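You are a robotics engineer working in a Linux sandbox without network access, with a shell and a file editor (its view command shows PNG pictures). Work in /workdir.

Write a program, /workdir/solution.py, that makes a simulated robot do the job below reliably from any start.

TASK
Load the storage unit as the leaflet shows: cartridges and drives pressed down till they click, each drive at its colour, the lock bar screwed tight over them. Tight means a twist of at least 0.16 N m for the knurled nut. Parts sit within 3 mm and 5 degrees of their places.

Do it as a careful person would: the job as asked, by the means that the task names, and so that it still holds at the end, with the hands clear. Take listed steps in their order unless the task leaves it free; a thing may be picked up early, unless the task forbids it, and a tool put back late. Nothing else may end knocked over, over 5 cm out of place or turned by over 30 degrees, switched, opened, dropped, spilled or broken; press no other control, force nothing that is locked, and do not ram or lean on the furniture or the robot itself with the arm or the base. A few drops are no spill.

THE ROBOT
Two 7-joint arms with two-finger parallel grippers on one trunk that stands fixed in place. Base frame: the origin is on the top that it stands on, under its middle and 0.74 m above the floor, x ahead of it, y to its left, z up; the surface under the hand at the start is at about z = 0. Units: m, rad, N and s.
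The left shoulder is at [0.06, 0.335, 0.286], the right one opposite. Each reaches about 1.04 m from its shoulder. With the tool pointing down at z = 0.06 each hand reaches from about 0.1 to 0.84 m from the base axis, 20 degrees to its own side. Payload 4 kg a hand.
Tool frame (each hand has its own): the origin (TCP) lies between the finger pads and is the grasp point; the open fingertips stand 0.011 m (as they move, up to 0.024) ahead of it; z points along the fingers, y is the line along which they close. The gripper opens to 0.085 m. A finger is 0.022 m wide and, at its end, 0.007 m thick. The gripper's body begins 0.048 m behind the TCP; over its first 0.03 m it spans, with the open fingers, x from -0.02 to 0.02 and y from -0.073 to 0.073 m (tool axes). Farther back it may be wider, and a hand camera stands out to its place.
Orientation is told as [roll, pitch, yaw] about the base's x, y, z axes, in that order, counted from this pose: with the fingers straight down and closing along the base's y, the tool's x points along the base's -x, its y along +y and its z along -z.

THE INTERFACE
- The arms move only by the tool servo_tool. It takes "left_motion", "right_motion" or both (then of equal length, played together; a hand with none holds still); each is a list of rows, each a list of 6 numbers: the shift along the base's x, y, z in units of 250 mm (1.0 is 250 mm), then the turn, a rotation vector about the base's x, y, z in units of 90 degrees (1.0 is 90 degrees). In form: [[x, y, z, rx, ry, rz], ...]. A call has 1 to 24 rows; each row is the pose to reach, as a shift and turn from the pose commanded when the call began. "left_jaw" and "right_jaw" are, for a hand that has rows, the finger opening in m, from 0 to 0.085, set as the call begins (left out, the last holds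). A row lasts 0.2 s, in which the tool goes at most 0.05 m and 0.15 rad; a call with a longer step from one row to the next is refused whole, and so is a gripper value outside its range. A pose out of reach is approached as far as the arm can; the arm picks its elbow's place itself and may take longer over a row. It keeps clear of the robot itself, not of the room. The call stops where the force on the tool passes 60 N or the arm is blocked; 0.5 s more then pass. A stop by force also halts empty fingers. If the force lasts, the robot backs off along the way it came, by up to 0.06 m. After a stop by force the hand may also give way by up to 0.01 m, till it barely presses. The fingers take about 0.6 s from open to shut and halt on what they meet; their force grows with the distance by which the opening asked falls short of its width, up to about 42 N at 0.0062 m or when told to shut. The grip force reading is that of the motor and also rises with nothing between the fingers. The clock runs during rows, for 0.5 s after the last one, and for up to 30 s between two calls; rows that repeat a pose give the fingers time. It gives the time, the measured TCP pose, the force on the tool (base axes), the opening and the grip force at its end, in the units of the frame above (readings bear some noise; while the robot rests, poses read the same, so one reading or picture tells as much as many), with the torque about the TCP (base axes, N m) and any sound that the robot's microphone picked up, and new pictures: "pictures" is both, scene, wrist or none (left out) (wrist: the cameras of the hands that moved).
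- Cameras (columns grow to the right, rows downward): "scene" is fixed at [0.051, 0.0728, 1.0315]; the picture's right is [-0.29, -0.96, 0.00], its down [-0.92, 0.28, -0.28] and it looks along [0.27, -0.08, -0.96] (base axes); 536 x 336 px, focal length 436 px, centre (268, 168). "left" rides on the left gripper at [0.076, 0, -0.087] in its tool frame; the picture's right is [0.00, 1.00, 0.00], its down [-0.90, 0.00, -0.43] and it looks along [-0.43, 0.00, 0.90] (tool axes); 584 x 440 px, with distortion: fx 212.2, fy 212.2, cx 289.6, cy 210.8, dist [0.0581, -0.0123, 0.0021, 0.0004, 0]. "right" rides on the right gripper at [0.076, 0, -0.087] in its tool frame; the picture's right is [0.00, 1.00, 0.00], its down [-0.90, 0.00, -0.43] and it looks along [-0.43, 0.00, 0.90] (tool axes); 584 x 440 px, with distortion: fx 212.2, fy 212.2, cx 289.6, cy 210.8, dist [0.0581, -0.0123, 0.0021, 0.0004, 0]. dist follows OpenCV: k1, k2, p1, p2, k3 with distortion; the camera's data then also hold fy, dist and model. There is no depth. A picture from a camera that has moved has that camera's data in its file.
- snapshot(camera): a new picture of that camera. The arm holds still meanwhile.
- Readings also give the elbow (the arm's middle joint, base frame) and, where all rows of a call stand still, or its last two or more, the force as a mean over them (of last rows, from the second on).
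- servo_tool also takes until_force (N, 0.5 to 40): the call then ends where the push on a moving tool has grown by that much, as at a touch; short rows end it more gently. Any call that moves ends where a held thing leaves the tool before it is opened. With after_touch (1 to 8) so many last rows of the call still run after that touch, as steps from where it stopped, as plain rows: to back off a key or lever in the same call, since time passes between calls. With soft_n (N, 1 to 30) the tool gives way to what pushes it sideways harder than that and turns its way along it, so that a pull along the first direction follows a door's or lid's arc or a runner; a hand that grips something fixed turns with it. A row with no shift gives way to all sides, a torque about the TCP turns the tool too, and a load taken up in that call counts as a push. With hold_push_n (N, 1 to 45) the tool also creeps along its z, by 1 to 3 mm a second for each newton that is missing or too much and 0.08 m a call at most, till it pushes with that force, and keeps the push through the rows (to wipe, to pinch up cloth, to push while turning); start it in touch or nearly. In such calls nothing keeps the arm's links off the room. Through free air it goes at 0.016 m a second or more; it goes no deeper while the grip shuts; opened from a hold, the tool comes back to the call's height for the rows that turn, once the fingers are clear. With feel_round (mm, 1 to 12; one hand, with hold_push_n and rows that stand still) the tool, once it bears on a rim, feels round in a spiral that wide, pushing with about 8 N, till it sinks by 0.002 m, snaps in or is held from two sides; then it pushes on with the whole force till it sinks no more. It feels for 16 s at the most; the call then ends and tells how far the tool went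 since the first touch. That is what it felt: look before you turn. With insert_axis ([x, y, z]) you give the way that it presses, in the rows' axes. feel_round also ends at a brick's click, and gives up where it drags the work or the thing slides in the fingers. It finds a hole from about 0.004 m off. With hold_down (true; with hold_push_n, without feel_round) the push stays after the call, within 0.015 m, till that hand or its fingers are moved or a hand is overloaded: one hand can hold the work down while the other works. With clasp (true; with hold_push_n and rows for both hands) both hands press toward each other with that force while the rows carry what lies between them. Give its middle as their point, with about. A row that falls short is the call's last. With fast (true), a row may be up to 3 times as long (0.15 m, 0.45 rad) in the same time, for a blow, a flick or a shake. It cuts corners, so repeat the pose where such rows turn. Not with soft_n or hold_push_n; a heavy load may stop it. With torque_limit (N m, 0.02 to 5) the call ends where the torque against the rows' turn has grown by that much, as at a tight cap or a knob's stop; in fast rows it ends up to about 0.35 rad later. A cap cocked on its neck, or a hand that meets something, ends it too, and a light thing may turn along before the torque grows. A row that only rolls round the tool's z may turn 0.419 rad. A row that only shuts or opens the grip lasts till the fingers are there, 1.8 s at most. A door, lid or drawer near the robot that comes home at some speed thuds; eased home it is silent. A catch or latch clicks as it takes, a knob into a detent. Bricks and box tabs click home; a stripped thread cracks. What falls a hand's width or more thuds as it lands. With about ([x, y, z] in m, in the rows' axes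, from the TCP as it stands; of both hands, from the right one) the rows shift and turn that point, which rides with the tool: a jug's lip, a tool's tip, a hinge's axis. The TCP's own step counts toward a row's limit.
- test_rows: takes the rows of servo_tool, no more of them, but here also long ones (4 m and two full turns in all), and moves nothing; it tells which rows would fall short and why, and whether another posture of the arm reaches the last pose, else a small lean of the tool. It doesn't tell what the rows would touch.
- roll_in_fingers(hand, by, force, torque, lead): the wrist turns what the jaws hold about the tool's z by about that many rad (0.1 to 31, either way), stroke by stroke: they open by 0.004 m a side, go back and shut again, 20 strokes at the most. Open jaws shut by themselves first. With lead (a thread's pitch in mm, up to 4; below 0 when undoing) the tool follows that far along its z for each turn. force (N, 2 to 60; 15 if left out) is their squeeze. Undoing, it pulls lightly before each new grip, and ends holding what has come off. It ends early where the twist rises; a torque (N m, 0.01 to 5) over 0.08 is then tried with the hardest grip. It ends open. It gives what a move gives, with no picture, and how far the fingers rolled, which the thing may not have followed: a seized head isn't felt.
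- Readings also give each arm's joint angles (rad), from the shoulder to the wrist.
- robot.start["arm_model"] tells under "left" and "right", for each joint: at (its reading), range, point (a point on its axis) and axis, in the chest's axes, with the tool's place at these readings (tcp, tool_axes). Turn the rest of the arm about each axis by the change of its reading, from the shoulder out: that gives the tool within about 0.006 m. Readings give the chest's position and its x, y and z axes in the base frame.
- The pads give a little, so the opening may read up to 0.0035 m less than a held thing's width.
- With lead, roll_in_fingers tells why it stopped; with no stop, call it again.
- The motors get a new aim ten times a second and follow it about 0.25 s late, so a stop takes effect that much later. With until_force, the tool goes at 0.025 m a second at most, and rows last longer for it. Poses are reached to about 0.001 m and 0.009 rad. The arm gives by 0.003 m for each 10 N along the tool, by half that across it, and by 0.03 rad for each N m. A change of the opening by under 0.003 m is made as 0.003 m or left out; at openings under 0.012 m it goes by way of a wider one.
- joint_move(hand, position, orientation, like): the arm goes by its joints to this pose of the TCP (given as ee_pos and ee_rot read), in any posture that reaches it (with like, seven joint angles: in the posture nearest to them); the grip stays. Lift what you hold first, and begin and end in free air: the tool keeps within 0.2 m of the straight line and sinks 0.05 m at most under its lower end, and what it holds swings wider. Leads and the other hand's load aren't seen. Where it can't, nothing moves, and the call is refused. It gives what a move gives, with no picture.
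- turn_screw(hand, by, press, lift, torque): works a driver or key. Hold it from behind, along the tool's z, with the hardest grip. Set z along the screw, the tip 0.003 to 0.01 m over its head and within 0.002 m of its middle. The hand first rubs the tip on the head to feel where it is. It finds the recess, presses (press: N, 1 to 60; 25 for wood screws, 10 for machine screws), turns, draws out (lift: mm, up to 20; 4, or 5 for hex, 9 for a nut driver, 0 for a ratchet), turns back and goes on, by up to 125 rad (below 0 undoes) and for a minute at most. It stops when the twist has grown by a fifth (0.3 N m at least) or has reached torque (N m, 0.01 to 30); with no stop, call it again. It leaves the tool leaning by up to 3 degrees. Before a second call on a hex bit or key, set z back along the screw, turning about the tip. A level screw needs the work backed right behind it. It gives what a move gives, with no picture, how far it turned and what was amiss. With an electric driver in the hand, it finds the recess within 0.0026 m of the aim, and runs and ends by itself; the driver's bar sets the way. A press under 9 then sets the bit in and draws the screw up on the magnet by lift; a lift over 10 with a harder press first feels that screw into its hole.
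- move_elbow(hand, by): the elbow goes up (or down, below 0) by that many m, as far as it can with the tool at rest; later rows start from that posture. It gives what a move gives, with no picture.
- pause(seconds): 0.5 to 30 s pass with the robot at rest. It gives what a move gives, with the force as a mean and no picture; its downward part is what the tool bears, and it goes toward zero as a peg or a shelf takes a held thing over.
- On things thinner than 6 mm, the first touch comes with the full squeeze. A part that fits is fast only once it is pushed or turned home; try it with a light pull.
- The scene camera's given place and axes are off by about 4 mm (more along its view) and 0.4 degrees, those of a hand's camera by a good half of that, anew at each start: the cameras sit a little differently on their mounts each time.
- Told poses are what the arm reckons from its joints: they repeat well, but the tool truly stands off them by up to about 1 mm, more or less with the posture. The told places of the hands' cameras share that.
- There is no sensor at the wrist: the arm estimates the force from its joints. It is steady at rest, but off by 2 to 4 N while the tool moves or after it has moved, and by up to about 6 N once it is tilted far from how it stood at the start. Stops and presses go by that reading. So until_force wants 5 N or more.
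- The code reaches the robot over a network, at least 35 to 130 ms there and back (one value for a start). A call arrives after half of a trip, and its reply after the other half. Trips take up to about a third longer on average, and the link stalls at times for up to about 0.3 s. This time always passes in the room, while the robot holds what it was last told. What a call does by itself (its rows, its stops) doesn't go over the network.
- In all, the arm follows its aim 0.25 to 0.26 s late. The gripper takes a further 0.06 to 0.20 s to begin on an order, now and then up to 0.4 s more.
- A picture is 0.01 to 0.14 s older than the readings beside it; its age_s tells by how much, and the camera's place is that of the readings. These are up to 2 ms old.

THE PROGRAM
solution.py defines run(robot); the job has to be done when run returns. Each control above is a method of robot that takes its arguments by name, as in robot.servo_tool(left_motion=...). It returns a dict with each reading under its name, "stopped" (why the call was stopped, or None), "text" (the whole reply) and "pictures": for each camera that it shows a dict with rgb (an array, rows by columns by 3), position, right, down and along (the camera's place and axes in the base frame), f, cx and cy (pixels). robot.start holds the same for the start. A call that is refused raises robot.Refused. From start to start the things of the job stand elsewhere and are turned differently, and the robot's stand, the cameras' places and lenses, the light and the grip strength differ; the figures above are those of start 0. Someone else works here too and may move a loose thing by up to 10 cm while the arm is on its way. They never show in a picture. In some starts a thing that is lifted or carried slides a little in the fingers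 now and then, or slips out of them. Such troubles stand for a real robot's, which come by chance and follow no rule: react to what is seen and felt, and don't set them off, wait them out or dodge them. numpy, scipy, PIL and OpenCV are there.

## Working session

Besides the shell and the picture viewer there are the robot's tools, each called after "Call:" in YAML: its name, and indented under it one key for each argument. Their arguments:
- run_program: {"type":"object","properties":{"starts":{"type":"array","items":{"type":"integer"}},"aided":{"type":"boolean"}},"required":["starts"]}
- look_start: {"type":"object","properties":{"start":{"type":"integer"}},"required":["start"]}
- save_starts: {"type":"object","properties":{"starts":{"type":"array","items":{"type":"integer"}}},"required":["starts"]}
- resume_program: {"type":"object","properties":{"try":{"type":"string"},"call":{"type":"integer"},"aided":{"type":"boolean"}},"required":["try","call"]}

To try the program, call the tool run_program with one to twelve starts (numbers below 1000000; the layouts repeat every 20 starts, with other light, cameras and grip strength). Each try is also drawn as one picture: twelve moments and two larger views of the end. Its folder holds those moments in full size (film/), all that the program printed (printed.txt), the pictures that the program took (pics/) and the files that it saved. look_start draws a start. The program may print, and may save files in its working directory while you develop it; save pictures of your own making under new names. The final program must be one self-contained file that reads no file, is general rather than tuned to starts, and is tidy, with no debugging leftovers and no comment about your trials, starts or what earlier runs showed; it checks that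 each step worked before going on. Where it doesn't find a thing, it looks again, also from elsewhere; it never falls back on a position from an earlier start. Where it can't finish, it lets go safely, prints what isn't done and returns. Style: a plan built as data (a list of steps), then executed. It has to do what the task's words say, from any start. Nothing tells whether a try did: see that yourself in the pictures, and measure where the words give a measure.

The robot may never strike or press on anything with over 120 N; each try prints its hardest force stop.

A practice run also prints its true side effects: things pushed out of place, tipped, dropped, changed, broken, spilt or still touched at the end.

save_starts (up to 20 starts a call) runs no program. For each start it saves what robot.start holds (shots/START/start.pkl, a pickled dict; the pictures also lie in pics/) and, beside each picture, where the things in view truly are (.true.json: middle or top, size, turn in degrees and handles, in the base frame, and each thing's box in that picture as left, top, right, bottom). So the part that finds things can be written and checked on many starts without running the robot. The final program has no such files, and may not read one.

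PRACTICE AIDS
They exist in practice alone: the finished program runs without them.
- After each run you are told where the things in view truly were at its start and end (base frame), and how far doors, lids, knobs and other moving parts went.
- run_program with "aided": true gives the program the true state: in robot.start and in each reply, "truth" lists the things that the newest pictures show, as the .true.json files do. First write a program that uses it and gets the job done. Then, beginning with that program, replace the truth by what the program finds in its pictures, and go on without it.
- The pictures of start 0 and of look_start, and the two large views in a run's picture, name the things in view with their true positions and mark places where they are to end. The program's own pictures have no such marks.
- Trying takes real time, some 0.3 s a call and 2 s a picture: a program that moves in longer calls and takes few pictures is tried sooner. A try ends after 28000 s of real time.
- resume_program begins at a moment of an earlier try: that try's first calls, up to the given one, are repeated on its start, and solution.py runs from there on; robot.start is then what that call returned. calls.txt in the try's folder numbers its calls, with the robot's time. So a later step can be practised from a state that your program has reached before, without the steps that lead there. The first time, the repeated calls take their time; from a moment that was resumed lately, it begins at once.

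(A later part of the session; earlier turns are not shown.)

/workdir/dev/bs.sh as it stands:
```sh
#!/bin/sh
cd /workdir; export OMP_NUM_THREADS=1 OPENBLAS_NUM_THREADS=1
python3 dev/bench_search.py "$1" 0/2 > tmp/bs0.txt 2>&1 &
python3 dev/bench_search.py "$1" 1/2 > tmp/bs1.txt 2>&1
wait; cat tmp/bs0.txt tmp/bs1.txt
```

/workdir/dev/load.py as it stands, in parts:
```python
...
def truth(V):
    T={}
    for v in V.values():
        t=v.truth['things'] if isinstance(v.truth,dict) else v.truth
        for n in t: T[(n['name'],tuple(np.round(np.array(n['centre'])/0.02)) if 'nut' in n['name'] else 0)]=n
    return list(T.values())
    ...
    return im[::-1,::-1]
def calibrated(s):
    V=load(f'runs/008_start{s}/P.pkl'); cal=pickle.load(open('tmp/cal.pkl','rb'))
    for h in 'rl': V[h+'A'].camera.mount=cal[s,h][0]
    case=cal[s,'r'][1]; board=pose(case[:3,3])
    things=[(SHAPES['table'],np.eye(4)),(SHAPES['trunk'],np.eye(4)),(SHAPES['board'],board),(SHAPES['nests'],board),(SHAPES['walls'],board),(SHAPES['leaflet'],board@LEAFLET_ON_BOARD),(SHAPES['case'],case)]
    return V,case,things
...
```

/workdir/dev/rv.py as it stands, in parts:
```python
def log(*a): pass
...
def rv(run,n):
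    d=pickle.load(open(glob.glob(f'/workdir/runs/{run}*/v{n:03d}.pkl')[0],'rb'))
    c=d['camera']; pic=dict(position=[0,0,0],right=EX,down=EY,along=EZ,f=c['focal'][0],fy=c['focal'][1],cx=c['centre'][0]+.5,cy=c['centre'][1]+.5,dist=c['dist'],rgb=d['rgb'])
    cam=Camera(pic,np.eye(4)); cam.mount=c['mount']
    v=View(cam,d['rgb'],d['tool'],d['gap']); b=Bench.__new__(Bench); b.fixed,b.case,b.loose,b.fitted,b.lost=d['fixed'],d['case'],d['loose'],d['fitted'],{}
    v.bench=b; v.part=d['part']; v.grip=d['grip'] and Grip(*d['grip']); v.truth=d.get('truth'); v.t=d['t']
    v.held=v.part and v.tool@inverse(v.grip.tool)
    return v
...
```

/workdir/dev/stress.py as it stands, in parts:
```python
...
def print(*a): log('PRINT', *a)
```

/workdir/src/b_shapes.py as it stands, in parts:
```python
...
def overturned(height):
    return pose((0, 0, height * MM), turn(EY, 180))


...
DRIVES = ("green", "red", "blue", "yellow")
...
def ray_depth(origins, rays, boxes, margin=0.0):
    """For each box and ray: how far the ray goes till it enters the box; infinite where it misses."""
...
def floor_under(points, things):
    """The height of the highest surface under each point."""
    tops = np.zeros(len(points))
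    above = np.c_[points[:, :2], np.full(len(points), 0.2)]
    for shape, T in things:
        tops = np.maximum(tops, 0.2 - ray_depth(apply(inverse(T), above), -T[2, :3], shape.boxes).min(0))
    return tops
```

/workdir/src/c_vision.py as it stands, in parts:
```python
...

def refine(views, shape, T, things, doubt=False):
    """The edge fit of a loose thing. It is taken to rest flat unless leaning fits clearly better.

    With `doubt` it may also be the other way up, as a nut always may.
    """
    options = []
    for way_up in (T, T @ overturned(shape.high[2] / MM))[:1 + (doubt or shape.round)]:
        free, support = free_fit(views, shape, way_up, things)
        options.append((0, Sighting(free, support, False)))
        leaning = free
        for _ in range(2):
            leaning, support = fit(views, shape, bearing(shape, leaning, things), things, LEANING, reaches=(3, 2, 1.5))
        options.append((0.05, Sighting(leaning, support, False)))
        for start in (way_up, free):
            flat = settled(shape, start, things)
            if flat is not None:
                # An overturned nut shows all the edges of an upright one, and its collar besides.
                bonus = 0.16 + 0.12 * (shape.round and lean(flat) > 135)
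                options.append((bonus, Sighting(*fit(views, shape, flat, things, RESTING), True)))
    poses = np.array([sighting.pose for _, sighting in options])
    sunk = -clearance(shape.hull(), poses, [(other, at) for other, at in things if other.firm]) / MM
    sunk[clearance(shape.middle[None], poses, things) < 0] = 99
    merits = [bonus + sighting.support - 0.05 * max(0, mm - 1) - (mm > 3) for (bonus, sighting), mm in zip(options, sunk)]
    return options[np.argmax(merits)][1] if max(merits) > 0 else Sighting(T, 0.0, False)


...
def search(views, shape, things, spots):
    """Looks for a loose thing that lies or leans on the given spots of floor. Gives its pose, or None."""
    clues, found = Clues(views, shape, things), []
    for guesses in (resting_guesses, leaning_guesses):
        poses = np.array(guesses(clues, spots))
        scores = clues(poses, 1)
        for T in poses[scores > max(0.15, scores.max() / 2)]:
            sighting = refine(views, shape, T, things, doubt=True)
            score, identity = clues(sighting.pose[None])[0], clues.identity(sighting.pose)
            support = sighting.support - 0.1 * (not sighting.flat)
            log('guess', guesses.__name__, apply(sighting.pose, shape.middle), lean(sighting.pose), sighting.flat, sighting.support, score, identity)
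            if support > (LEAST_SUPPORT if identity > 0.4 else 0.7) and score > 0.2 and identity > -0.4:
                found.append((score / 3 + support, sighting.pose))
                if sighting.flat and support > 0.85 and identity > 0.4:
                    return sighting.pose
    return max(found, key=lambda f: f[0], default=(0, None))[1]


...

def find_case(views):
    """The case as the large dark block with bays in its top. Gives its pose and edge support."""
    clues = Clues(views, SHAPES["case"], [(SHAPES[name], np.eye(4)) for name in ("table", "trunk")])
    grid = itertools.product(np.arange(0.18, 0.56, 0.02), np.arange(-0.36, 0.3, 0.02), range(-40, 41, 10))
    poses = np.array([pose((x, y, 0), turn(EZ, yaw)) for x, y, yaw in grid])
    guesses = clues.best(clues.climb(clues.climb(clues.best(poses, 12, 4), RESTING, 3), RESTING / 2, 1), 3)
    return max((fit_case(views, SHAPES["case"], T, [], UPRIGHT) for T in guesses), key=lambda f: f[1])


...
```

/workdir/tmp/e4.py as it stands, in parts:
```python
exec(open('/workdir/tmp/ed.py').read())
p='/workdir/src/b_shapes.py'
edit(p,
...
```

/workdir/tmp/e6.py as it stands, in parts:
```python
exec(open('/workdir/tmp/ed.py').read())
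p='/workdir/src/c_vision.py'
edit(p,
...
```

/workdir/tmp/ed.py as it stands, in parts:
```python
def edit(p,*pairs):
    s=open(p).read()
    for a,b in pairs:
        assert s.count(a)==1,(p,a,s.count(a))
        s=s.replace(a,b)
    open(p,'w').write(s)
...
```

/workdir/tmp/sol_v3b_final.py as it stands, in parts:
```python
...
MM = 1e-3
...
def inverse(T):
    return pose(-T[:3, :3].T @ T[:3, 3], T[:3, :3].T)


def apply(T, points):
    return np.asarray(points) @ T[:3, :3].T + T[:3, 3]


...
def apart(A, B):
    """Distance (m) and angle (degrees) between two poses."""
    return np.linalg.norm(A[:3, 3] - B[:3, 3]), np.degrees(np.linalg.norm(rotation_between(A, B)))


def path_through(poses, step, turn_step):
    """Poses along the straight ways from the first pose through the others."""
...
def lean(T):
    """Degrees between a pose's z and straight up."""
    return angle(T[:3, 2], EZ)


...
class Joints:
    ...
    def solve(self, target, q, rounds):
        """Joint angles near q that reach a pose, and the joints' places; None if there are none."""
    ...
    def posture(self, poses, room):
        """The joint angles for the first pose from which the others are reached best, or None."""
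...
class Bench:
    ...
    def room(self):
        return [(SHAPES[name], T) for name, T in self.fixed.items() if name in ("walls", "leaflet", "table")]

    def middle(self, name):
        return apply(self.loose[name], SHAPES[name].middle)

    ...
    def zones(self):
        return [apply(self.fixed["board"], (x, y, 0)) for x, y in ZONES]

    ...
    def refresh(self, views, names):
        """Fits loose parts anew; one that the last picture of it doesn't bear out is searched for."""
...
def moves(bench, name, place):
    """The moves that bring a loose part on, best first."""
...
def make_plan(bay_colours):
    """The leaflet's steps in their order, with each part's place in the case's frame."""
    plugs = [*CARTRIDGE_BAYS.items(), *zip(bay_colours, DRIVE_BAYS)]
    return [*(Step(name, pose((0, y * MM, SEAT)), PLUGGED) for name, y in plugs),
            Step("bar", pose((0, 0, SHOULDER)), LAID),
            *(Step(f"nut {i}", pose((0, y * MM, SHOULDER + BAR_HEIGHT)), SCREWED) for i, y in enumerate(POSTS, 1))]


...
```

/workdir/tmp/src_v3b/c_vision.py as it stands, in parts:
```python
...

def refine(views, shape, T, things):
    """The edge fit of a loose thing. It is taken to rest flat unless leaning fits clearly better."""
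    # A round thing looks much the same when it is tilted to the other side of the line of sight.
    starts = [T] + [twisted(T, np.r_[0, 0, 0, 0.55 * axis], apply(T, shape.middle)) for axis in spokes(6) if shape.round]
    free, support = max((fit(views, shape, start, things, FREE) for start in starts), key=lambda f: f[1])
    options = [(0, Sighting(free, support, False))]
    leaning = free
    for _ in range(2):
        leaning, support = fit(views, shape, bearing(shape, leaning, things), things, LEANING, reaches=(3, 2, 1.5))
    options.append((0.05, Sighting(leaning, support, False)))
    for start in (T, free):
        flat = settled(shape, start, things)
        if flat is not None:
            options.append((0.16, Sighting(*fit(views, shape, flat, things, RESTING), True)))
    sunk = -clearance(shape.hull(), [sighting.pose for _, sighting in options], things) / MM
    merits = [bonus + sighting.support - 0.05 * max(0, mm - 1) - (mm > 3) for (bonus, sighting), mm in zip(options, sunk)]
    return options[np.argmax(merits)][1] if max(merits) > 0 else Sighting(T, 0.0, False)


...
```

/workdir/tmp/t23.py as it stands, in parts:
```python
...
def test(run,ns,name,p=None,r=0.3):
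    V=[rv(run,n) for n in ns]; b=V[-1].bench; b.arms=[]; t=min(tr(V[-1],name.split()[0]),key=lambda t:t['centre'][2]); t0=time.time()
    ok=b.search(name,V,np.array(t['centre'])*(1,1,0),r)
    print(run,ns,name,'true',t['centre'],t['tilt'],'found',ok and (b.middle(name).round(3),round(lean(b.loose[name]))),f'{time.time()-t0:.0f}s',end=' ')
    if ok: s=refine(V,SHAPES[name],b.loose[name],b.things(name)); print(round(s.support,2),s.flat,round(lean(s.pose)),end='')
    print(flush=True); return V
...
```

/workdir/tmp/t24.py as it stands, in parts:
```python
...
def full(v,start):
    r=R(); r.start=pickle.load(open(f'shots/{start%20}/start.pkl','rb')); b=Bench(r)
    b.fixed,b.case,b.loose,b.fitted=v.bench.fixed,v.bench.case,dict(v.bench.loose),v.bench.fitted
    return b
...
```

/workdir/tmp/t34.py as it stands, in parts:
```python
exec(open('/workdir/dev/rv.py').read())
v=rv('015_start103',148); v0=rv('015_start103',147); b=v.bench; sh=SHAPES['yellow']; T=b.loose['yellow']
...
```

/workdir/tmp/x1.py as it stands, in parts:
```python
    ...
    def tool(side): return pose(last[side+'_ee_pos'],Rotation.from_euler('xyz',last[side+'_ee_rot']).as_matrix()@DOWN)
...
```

```bash
cat /tmp/bash_jobs.1000/e4d9e9785972/stdout; cd /workdir
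```

```text
51:29 fan z35 t96 | vis0.5 NONE 25s (true: sup0.90 sc0.46 id-0.39) | vis0.9 ok 15s
72:94 nut 2 z17 t90 | vis0.8 NONE 18s (true: sup0.88 sc0.78 id0.78) | vis1.3 ok 11s
102:193 nut 2 z93 t0 | vis0.8 ok 23s | vis0.8 NONE 15s (true: sup0.73 sc0.30 id0.02)
103:48 green z64 t17 | vis0.6 NONE 30s (true: sup0.62 sc0.03 id0.05) | vis1.1 NONE 25s (true: sup0.80 sc0.81 id0.66)
108:125 blue z70 t29 | vis1.0 ok 21s | vis1.2 NONE 14s (true: sup0.57 sc0.59 id0.77)
110:30 fan z19 t90 | vis0.7 NONE 14s (true: sup0.98 sc0.75 id-0.33) | vis1.1 ok 2s
110:64 red z180 t0 | vis0.9 NONE 20s (true: sup0.84 sc0.85 id0.79)
111:134 nut 2 z17 t90 | vis1.3 WRONG 7mm 0 11s (true: sup0.78 sc0.34 id0.44) | vis1.6 ok 10s
72 of 81 1117s
66:40 fan z35 t96 | vis0.5 NONE 15s (true: sup0.89 sc0.45 id-0.74) | vis0.9 ok 10s
100:21 power z133 t12 | vis1.2 NONE 11s (true: sup0.77 sc0.61 id0.56) | vis1.7 ok 13s
103:183 nut 1 z13 t180 | vis1.2 ok 4s | vis1.5 WRONG 1mm 0 4s (true: sup0.91 sc1.45 id0.84)
111:126 nut 2 z17 t90 | vis1.3 WRONG 7mm 0 20s (true: sup0.74 sc0.31 id0.32) | vis1.9 ok 20s
75 of 79 953s
```

```bash
cd /workdir && export OMP_NUM_THREADS=1 OPENBLAS_NUM_THREADS=1; (python3 dev/bench_search.py '103:48' 0/1 v 2>&1 | tail -12 | cut -c1-200 > tmp/o1 &) ; python3 dev/bench_search.py '110:64|72:94' 0/1 v 2>&1 | cut -c1-200 | grep -v "^    search"; sleep 5; cat tmp/o1
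```

```text
 TRUE 0 [0.445 0.353 0.018] 88.1966322951848
    guess resting_guesses [0.498 0.125 0.04 ] 90.0 True 0.604 0.357 -0.265
    guess resting_guesses [ 0.517 -0.001  0.076] 180.0 True 0.642 0.366 -0.009
    guess resting_guesses [0.508 0.003 0.072] 149.733 False 0.689 0.13 -0.0
    guess resting_guesses [ 0.493 -0.004  0.031] 94.212 False 0.64 -0.129 -0.19
    guess resting_guesses [0.503 0.117 0.056] 90.0 True 0.612 0.123 -0.269
    guess resting_guesses [ 0.335 -0.071  0.098] 90.0 True 0.526 0.144 0.004
    guess leaning_guesses [0.502 0.004 0.078] 51.592 False 0.597 0.278 -0.0
    guess leaning_guesses [ 0.492 -0.004  0.037] 90.0 True 0.34 0.066 -0.106
    guess leaning_guesses [0.473 0.093 0.012] 90.0 True 0.42 0.072 -0.185
    guess leaning_guesses [0.472 0.01  0.039] 67.917 False 0.551 0.418 -0.489
    guess leaning_guesses [0.494 0.026 0.044] 90.0 True 0.167 0.062 -0.044
    guess leaning_guesses [0.496 0.042 0.048] 90.0 True 0.173 0.051 -0.046
 TRUE 1 [0.445 0.353 0.018] 88.1966322951848
    guess resting_guesses [0.446 0.355 0.013] 180.0 True 0.545 1.453 0.745
    guess resting_guesses [0.446 0.355 0.013] 180.0 True 0.523 1.515 0.735
    guess resting_guesses [0.445 0.353 0.018] 90.0 True 0.783 1.379 0.818
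    guess resting_guesses [0.445 0.353 0.018] 90.0 True 0.779 1.366 0.816
    guess resting_guesses [0.445 0.353 0.018] 90.0 True 0.798 1.414 0.817
    guess resting_guesses [0.446 0.355 0.018] 90.0 True 0.767 1.244 0.803
    guess leaning_guesses [0.446 0.355 0.013] 180.0 True 0.521 1.543 0.747
    guess leaning_guesses [0.446 0.354 0.013] 180.0 True 0.562 1.477 0.737
    guess leaning_guesses [0.446 0.355 0.013] 180.0 True 0.521 1.504 0.741
    guess leaning_guesses [0.446 0.354 0.013] 180.0 True 0.541 1.438 0.737
    guess leaning_guesses [0.446 0.354 0.013] 180.0 True 0.567 1.516 0.752
    guess leaning_guesses [0.447 0.356 0.016] 38.114 False 0.766 1.232 0.701
72:94 nut 2 z17 t90 | vis0.8 NONE 12s (true: sup0.88 sc0.78 id0.78) | vis1.3 ok 9s
 TRUE 0 [0.355 0.132 0.18 ] 0.4088413467687946
    guess resting_guesses [0.381 0.251 0.052] 90.0 True 0.402 0.124 -0.018
    guess resting_guesses [0.374 0.243 0.073] 0.001 False 0.0 0.38 0.634
    guess resting_guesses [0.361 0.234 0.073] 0.002 False 0.0 0.316 0.613
    guess resting_guesses [0.364 0.267 0.052] 90.0 True 0.624 0.215 0.73
    guess resting_guesses [0.386 0.259 0.043] 90.0 True 0.455 0.142 0.155
    guess resting_guesses [0.343 0.257 0.043] 90.0 True 0.413 0.251 0.802
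    guess leaning_guesses [0.355 0.132 0.18 ] 0.0 True 0.835 0.854 0.78
    guess leaning_guesses [0.355 0.132 0.18 ] 0.368 False 0.877 0.858 0.787
    guess leaning_guesses [0.381 0.252 0.053] 88.11 False 0.463 0.392 0.696
    guess leaning_guesses [0.371 0.25  0.081] 89.612 False 0.558 0.252 0.557
    guess leaning_guesses [0.406 0.217 0.104] 94.389 False 0.272 0.437 0.686
    guess leaning_guesses [0.406 0.222 0.099] 90.568 False 0.372 0.361 0.598
110:64 red z180 t0 | vis0.9 ok 20s
2 of 3 43s
    guess leaning_guesses [0.356 0.177 0.064] 180.0 True 0.547 0.146 0.066
    guess leaning_guesses [0.343 0.153 0.13 ] 143.803 False 0.472 -0.127 -0.736
    guess leaning_guesses [0.356 0.31  0.067] 146.503 False 0.556 -0.246 -0.967
    guess leaning_guesses [0.336 0.15  0.122] 51.548 False 0.418 -0.28 -0.859
    search green None
 TRUE 1 [0.358 0.196 0.064] 16.776407628200875
    guess resting_guesses [0.357 0.129 0.115] 90.001 False 0.0 0.288 0.409
    guess resting_guesses [0.359 0.177 0.075] 5.705 False 0.514 0.166 0.243
    guess leaning_guesses [0.357 0.195 0.063] 164.499 False 0.722 0.573 0.21
    search green None
103:48 green z64 t17 | vis0.6 NONE 22s (true: sup0.60 sc0.03 id0.05) | vis1.1 NONE 13s (true: sup0.81 sc0.81 id0.66)
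0 of 2 38s
```

```bash
cd /workdir && cat > tmp/e7.py <<'E'
exec(open('/workdir/tmp/ed.py').read())
p='/workdir/src/c_vision.py'
edit(p,
('''def refine(views, shape, T, things, doubt=False):
    """The edge fit of a loose thing. It is taken to rest flat unless leaning fits clearly better.

    With `doubt` it may also be the other way up, as a nut always may.
    """
    options = []
    for way_up in (T, T @ overturned(shape.high[2] / MM))[:1 + (doubt or shape.round)]:
''','''def refine(views, shape, T, things):
    """The edge fit of a loose thing. It is taken to rest flat unless leaning fits clearly better."""
    options = []
    for way_up in (T, T @ overturned(shape.high[2] / MM)) if shape.round else (T,):
'''),
('''        poses = np.array(guesses(clues, spots))
        scores = clues(poses, 1)
''','''        poses = np.array(guesses(clues, spots))
        if not shape.round:
            poses = np.r_[poses, poses @ overturned(shape.high[2] / MM)]
        scores = clues(poses, 1)
'''),
('refine(views, shape, T, things, doubt=True)','refine(views, shape, T, things)'),
)
p='/workdir/src/b_shapes.py'
edit(p,
('"""The height of the highest surface under each point."""','"""The height of the highest level surface under each point."""'),
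('''        tops = np.maximum(tops, 0.2 - ray_depth(apply(inverse(T), above), -T[2, :3], shape.boxes).min(0))
''','''        if np.abs(T[2, :3]).max() > 0.995:
            tops = np.maximum(tops, 0.2 - ray_depth(apply(inverse(T), above), -T[2, :3], shape.boxes).min(0))
'''),
)
E
python3 tmp/e7.py; cat > tmp/t35.py <<'E'
# survey regression on the logged runs: find_case from the first picture, and the parts from the survey pictures
exec(open('/workdir/dev/rv.py').read())
import re
runs=[f.split('/')[1] for f in sorted(glob.glob('runs/01[2356]*/log.txt'))]; k,m=map(int,sys.argv[1].split('/')); mode=sys.argv[2]
def TR(v): return v.truth['things'] if isinstance(v.truth,dict) else v.truth or []
for run in runs[k::m]:
    L=open(f'runs/{run}/log.txt').read().splitlines(); line=run[4:]; t0=time.time()
    if mode=='case':
        for l in L:
            if 'find_case' in l:
                v=rv(run,int(l.split()[2][1:])); c=[t for t in TR(v) if 'case' in t['name']]
                if not c: continue
                T,s=find_case([v]); line+=f" | {np.linalg.norm(T[:2,3]-c[0]['centre'][:2])*1e3:.0f}mm {s:.2f}"
        print(line,f'{time.time()-t0:.0f}s',flush=True); continue
    P={}
    for l in L:
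        mm=re.search(r' p(\d+) search (nut \d|\w+)',l)
        if mm: P.setdefault(mm[2],int(mm[1]))
    cal=[int(l.split()[2][1:]) for l in L if 'calibrated' in l][-2:]
    b=rv(run,P['power']).bench; b.loose={}; b.arms=[]; z=b.zones()
    for point,names,ns in ((z[0],('power','fan','bar'),range(P['power']-2,P['power']+1)),(z[1],DRIVES,range(P['green']-2,P['green']+1)),(z[2],('nut 1','nut 2'),[n-i for n in cal for i in (2,1,0)])):
        V=[rv(run,n) for n in ns]
        if point is z[2]:
            for v in V: v.camera.mount=rv(run,cal[0]+1 if v is V[0] or v is V[1] or v is V[2] else cal[1]+1).camera.mount*0+[rv(run,n).camera.mount for n in (P['power'],P['green'])][0 if V.index(v)<3 else 1]
        for name in names: b.search(name,V,point,0.4)
        b.refresh(V,names)
        for name in names:
            tr=[t for v in V for t in TR(v) if name.split()[0] in t['name']]
            if name not in b.loose: line+=f' | {name} NONE({len(tr)})'; continue
            d,t=min(((np.linalg.norm(b.middle(name)-t['centre']),t['tilt']) for t in tr),default=(9,0))
            if d>0.003 or abs(t-lean(b.loose[name]))>8: line+=f' | {name} {d*1e3:.0f}mm {lean(b.loose[name]):.0f}/{t}'
    print(line,f'{time.time()-t0:.0f}s',flush=True)
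E
export OMP_NUM_THREADS=1 OPENBLAS_NUM_THREADS=1; (python3 tmp/t35.py 0/2 case > tmp/o1 2>&1 &); python3 tmp/t35.py 1/2 case > tmp/o2 2>&1; sleep 8; cat tmp/o1 tmp/o2 | paste - - 
```

```text
start41 | 3mm 0.99 | 3mm 0.98 6s	start44 | 2mm 0.99 | 3mm 0.97 7s
start47 | 2mm 0.98 | 3mm 0.99 7s	start50 | 7mm 0.99 | 4mm 0.99 7s
start52 | 4mm 0.97 | 3mm 0.95 5s	start58 | 3mm 0.91 | 4mm 0.96 5s
start60 | 2mm 0.98 | 3mm 0.97 6s	start63 | 3mm 0.96 | 4mm 0.97 4s
start66 | 2mm 0.96 | 3mm 0.98 3s	start71 | 4mm 0.98 | 3mm 1.00 4s
start73 | 1mm 0.98 | 3mm 0.98 5s	start75 | 3mm 0.94 | 3mm 0.92 3s
start100 | 1mm 0.98 | 1mm 0.98 5s	start102 | 1mm 0.99 | 1mm 0.99 6s
start104 | 1mm 0.98 | 2mm 0.98 4s	start106 | 2mm 0.97 | 1mm 0.99 5s
start108 | 3mm 0.93 | 8mm 0.98 3s	start110 | 5mm 0.98 | 3mm 0.99 5s
start120 | 3mm 0.98 | 13mm 0.98 | 2mm 0.98 6s	start42 | 4mm 0.99 | 2mm 0.99 7s
start46 | 1mm 0.98 | 3mm 0.92 5s	start49 | 1mm 0.99 | 4mm 0.99 6s
start51 | 7mm 1.00 | 2mm 0.97 6s	start57 | 3mm 1.00 | 3mm 1.00 6s
start59 | 2mm 0.98 | 2mm 0.99 7s	start62 | 2mm 1.00 | 3mm 0.99 6s
start65 | 0mm 1.00 | 4mm 0.98 7s	start68 | 0mm 0.92 | 1mm 0.99 5s
start72 | 2mm 0.96 | 1mm 0.97 4s	start74 | 2mm 0.98 | 2mm 0.99 3s
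start76 | 5mm 1.00 | 2mm 0.99 6s	start101 | 2mm 0.97 | 1mm 0.99 5s
start103 | 4mm 0.95 | 3mm 0.96 4s	start105 | 4mm 0.99 | 3mm 0.98 5s
start107 | 3mm 0.99 | 3mm 0.98 6s	start109 | 3mm 0.99 | 4mm 0.99 4s
start111 | 2mm 1.00 | 2mm 1.00 5s	start125 | 4mm 0.96 | 3mm 0.98 4s
```

```bash
cd /workdir && export OMP_NUM_THREADS=1 OPENBLAS_NUM_THREADS=1; (nohup python3 tmp/t35.py 0/2 parts > tmp/o1 2>&1 &); (nohup python3 tmp/t35.py 1/2 parts > tmp/o2 2>&1 &) ; sleep 100; cat tmp/o1 tmp/o2; cat tmp/t13.py | head -30
```

```text
start42 72s
def log(*a): pass
exec(open('dev/load.py').read())
ref=pickle.load(open('tmp/ref.pkl','rb'))
class R: pass
for s in (map(int,sys.argv[1].split(',')) if len(sys.argv)>1 else STARTS):
    V,case,things=calibrated(s); r=R(); r.start=pickle.load(open(f'shots/{s-20}/start.pkl','rb'))
    b=Bench(r); b.case=case; board=pose(case[:3,3]*(1,1,0)); b.fixed.update(board=board, nests=board, walls=board, leaflet=board @ LEAFLET_ON_BOARD)
    b.loose={n:T for (k,n),T in ref.items() if k==s}
    for step in make_plan(DRIVES):
        line=f'{s} {step.part}'
        for i in range(4):
            t0=time.time(); n=0; m=None
            for m_ in moves(b,step.part,step.place):
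                n+=1
                if m_.arm.joints.posture(m_.poses,b.room()) is not None: m=m_; break
            if m is None: line+=f' NONE({n}) {time.time()-t0:.1f}s'; break
            T=b.loose[step.part]
            line+=f' | {m.arm.side[0]} n{n} {m.grip.kind} m{m.grip.merit:.2f} tilt{180-lean(T@m.grip.tool):.0f}/{180-lean(m.goal@m.grip.tool):.0f} yaw{heading(T@m.grip.tool@pose(axes=DOWN)):.0f}/{heading(m.goal@m.grip.tool@pose(axes=DOWN)):.0f} h{m.poses[2][2,3]:.2f} {time.time()-t0:.1f}s'
            if m.direct: break
            line+=f' to {((m.goal[:2,3]-case[:2,3])*1e3).round()} lean{lean(m.goal):.0f}'
            b.loose[step.part]=m.goal
        b.loose.pop(step.part); b.fitted[step.part]=step.place
        print(line,flush=True)
```

```bash
cd /workdir && cat tmp/t27.py | cut -c1-220 | head -30; grep -v " case \|refresh\|search" runs/016_start120/log.txt | cut -c1-200 | tail -22; grep -n "elbow" dev/exp_drag.py | cut -c1-220; cat tmp/o1 tmp/o2
```

```text
__name__='x'
exec(open('tmp/t24.py').read())
D=[]
for s in (120,125):
    r=R(); r.start=pickle.load(open(f'shots/{s%20}/start.pkl','rb')); J=Joints(r.start,'right')
    D+=[(J,*d) for d in pickle.load(open(f'runs/016_start{s}/moves.pkl','rb'))]
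for J,q0,T0,B,q1,T1,st in D[:25]:
    q=q0
    for T in path_through([J.forward(q0)[0],J.forward(q1)[0]],0.01,0.03):
        q,p=J.solve(T,q,8)
    print(q0.round(2),q1.round(2),(q-q1).round(2),((p[3]-J.forward(q1)[2][3])*1e3).round(),st)
281s c113 p24 dragged 8 [0.000 -0.040 0.000] [0.600 -40.4 -6.4] [1.1 0.600 -1.1] None
284s c116 p25 after nut 2 [[[0.214 0.111 0.013] -149.0 0] [[0.156 0.144 0.007] 47.0 0]]
300s c120 p26 before red [[[0.355 0.290 0.064] -90.0 0]]
304s c123 p26 touch True [0.145 0.065 -0.180]
306s c124 p26 dragged 6 [-0.040 0.000 0.000] [-36.8 0.100 7.9] [2.6 0.000 12.4] None
309s c128 p27 after red [[[0.350 0.290 0.068] -90.0 7]]
320s c132 p28 before red [[[0.350 0.290 0.068] -90.0 7]]
323s c135 p28 touch True [0.421 -0.135 -0.707]
325s c136 p28 dragged 12 [0.020 0.020 0.000] [18.6 20.4 5.2] [-4.6 1.7 14.8] None
328s c140 p29 after red [[[0.350 0.301 0.069] -90.0 13]]
362s c148 p29 reach False [-0.652 -0.035 -0.331]
363s c149 p29 gap 22.1 22.0
373s c154 p30 hold bar [-0.825 -0.039 -1.0] [0.000 0.233 -0.015] 0.951
377s c157 p30 set down [0.574 0.148 0.427]
400s c163 p31 before bar [[[0.355 -0.409 0.011] 120.0 0]]
404s c166 p31 touch True [0.605 -0.308 -0.281]
406s c167 p31 dragged 6 [-0.040 0.000 0.000] [-40.3 -0.500 -3.4] [0.100 0.100 0.700] None
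409s c170 p32 after bar [[[0.355 -0.409 0.011] 120.0 0]]
418s c174 p33 before bar [[[0.355 -0.409 0.011] 120.0 0]]
421s c177 p33 touch True [-0.187 -0.233 -0.281]
423s c178 p33 dragged 12 [0.020 0.020 0.000] [20.6 20.2 -5.4] [0.700 0.200 0.700] None
426s c181 p34 after bar [[[0.355 -0.409 0.011] 120.0 0]]
start41 126s
start42 72s
```

```bash
cd /workdir && cat > tmp/t36.py <<'E'
__name__='x'
exec(open('tmp/t24.py').read())
v=rv('015_start103',134); b=full(v,103); name='yellow'; step=[s for s in make_plan(DRIVES) if s.part==name][0]
print('board',b.fixed['board'][:3,3],'tool',v.tool[:3,3])
for m in moves(b,name,step.place):
    if m.grip.kind==(2,-60) and abs(m.goal[1,3]-0.162)<0.01:
        J=m.arm.joints; q=J.posture(m.poses,b.room())
        if q is None: continue
        print(m.goal[:3,3],q,apart(m.poses[0],v.tool),apart(m.poses[1],m.poses[4]))
        for T in path_through(m.poses,0.03,0.1)[::3]:
            q,p=J.solve(T,q,20); print(T[:3,3],p[2:6,1],p[3],q.round(1))
        break
E
python3 tmp/t36.py; grep -i "wall" runs/015_start103/printed.txt | head
```

```text
board [ 0.355  0.022 -0.   ] tool [0.475 0.349 0.3  ]
```

```bash
cd /workdir && sed -i 's/if m.grip.kind==(2,-60) and abs(m.goal\[1,3\]-0.162)<0.01:/if m.arm.side=="left" and m.grip.kind==(2,-60):/; s/if q is None: continue/print(m.goal[:3,3],q is None)\n        if q is None: continue/' tmp/t36.py && timeout 250 python3 tmp/t36.py | head -30
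```

```text
board [ 0.355  0.022 -0.   ] tool [0.475 0.349 0.3  ]
[0.475 0.402 0.006] True
[0.475 0.402 0.006] True
[0.475 0.322 0.006] True
[0.475 0.242 0.006] False
[0.475 0.242 0.006] [ 0.867  0.511  0.919  1.521  0.114  1.397 -1.783] (np.float64(0.0006135964185164053), np.float64(0.1384135019934915)) (np.float64(0.09616825402525024), np.float64(91.54853929133071))
[0.475 0.349 0.273] [0.256 0.168 0.186 0.198] [0.208 0.168 0.645] [ 0.9  0.5  0.9  1.6  0.1  1.3 -1.8]
[0.475 0.349 0.192] [0.244 0.145 0.178 0.197] [0.238 0.145 0.619] [ 0.8  0.6  0.9  1.7  0.   1.1 -1.8]
[0.475 0.349 0.111] [0.233 0.123 0.17  0.197] [0.276 0.123 0.581] [ 0.8  0.8  0.8  1.8 -0.   0.9 -1.9]
[0.475 0.349 0.077] [0.229 0.115 0.168 0.198] [0.292 0.115 0.563] [ 0.8  0.8  0.8  1.8 -0.1  0.8 -1.9]
[0.474 0.343 0.118] [0.246 0.148 0.193 0.219] [0.266 0.148 0.604] [ 0.8  0.7  0.8  1.8 -0.1  0.9 -1.8]
[0.473 0.325 0.118] [0.281 0.216 0.258 0.282] [0.252 0.216 0.642] [ 0.6  0.5  0.6  1.9 -0.3  0.8 -1.7]
[0.472 0.307 0.118] [0.317 0.286 0.326 0.349] [0.241 0.286 0.663] [ 0.3  0.5  0.4  2.  -0.6  0.7 -1.3]
[0.471 0.289 0.118] [0.352 0.355 0.389 0.409] [0.244 0.355 0.663] [-0.1  0.5  0.2  2.1 -1.   0.6 -0.9]
[0.469 0.272 0.118] [0.385 0.423 0.443 0.456] [0.266 0.423 0.64 ] [-0.4  0.6 -0.   2.2 -1.3  0.8 -0.4]
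[0.468 0.254 0.118] [0.422 0.499 0.489 0.487] [0.301 0.499 0.587] [-0.6  0.8 -0.1  2.3 -1.5  1.  -0.1]
[0.468 0.254 0.097] [0.428 0.51  0.492 0.485] [0.318 0.51  0.565] [-0.6  0.8 -0.1  2.3 -1.6  1.  -0. ]
[0.468 0.254 0.184] [0.404 0.464 0.476 0.486] [0.244 0.464 0.64 ] [-0.6  0.6 -0.1  2.3 -1.4  1.  -0.3]
[0.468 0.254 0.271] [0.379 0.413 0.459 0.486] [0.169 0.413 0.684] [-0.6  0.3 -0.1  2.2 -1.2  1.1 -0.7]
```

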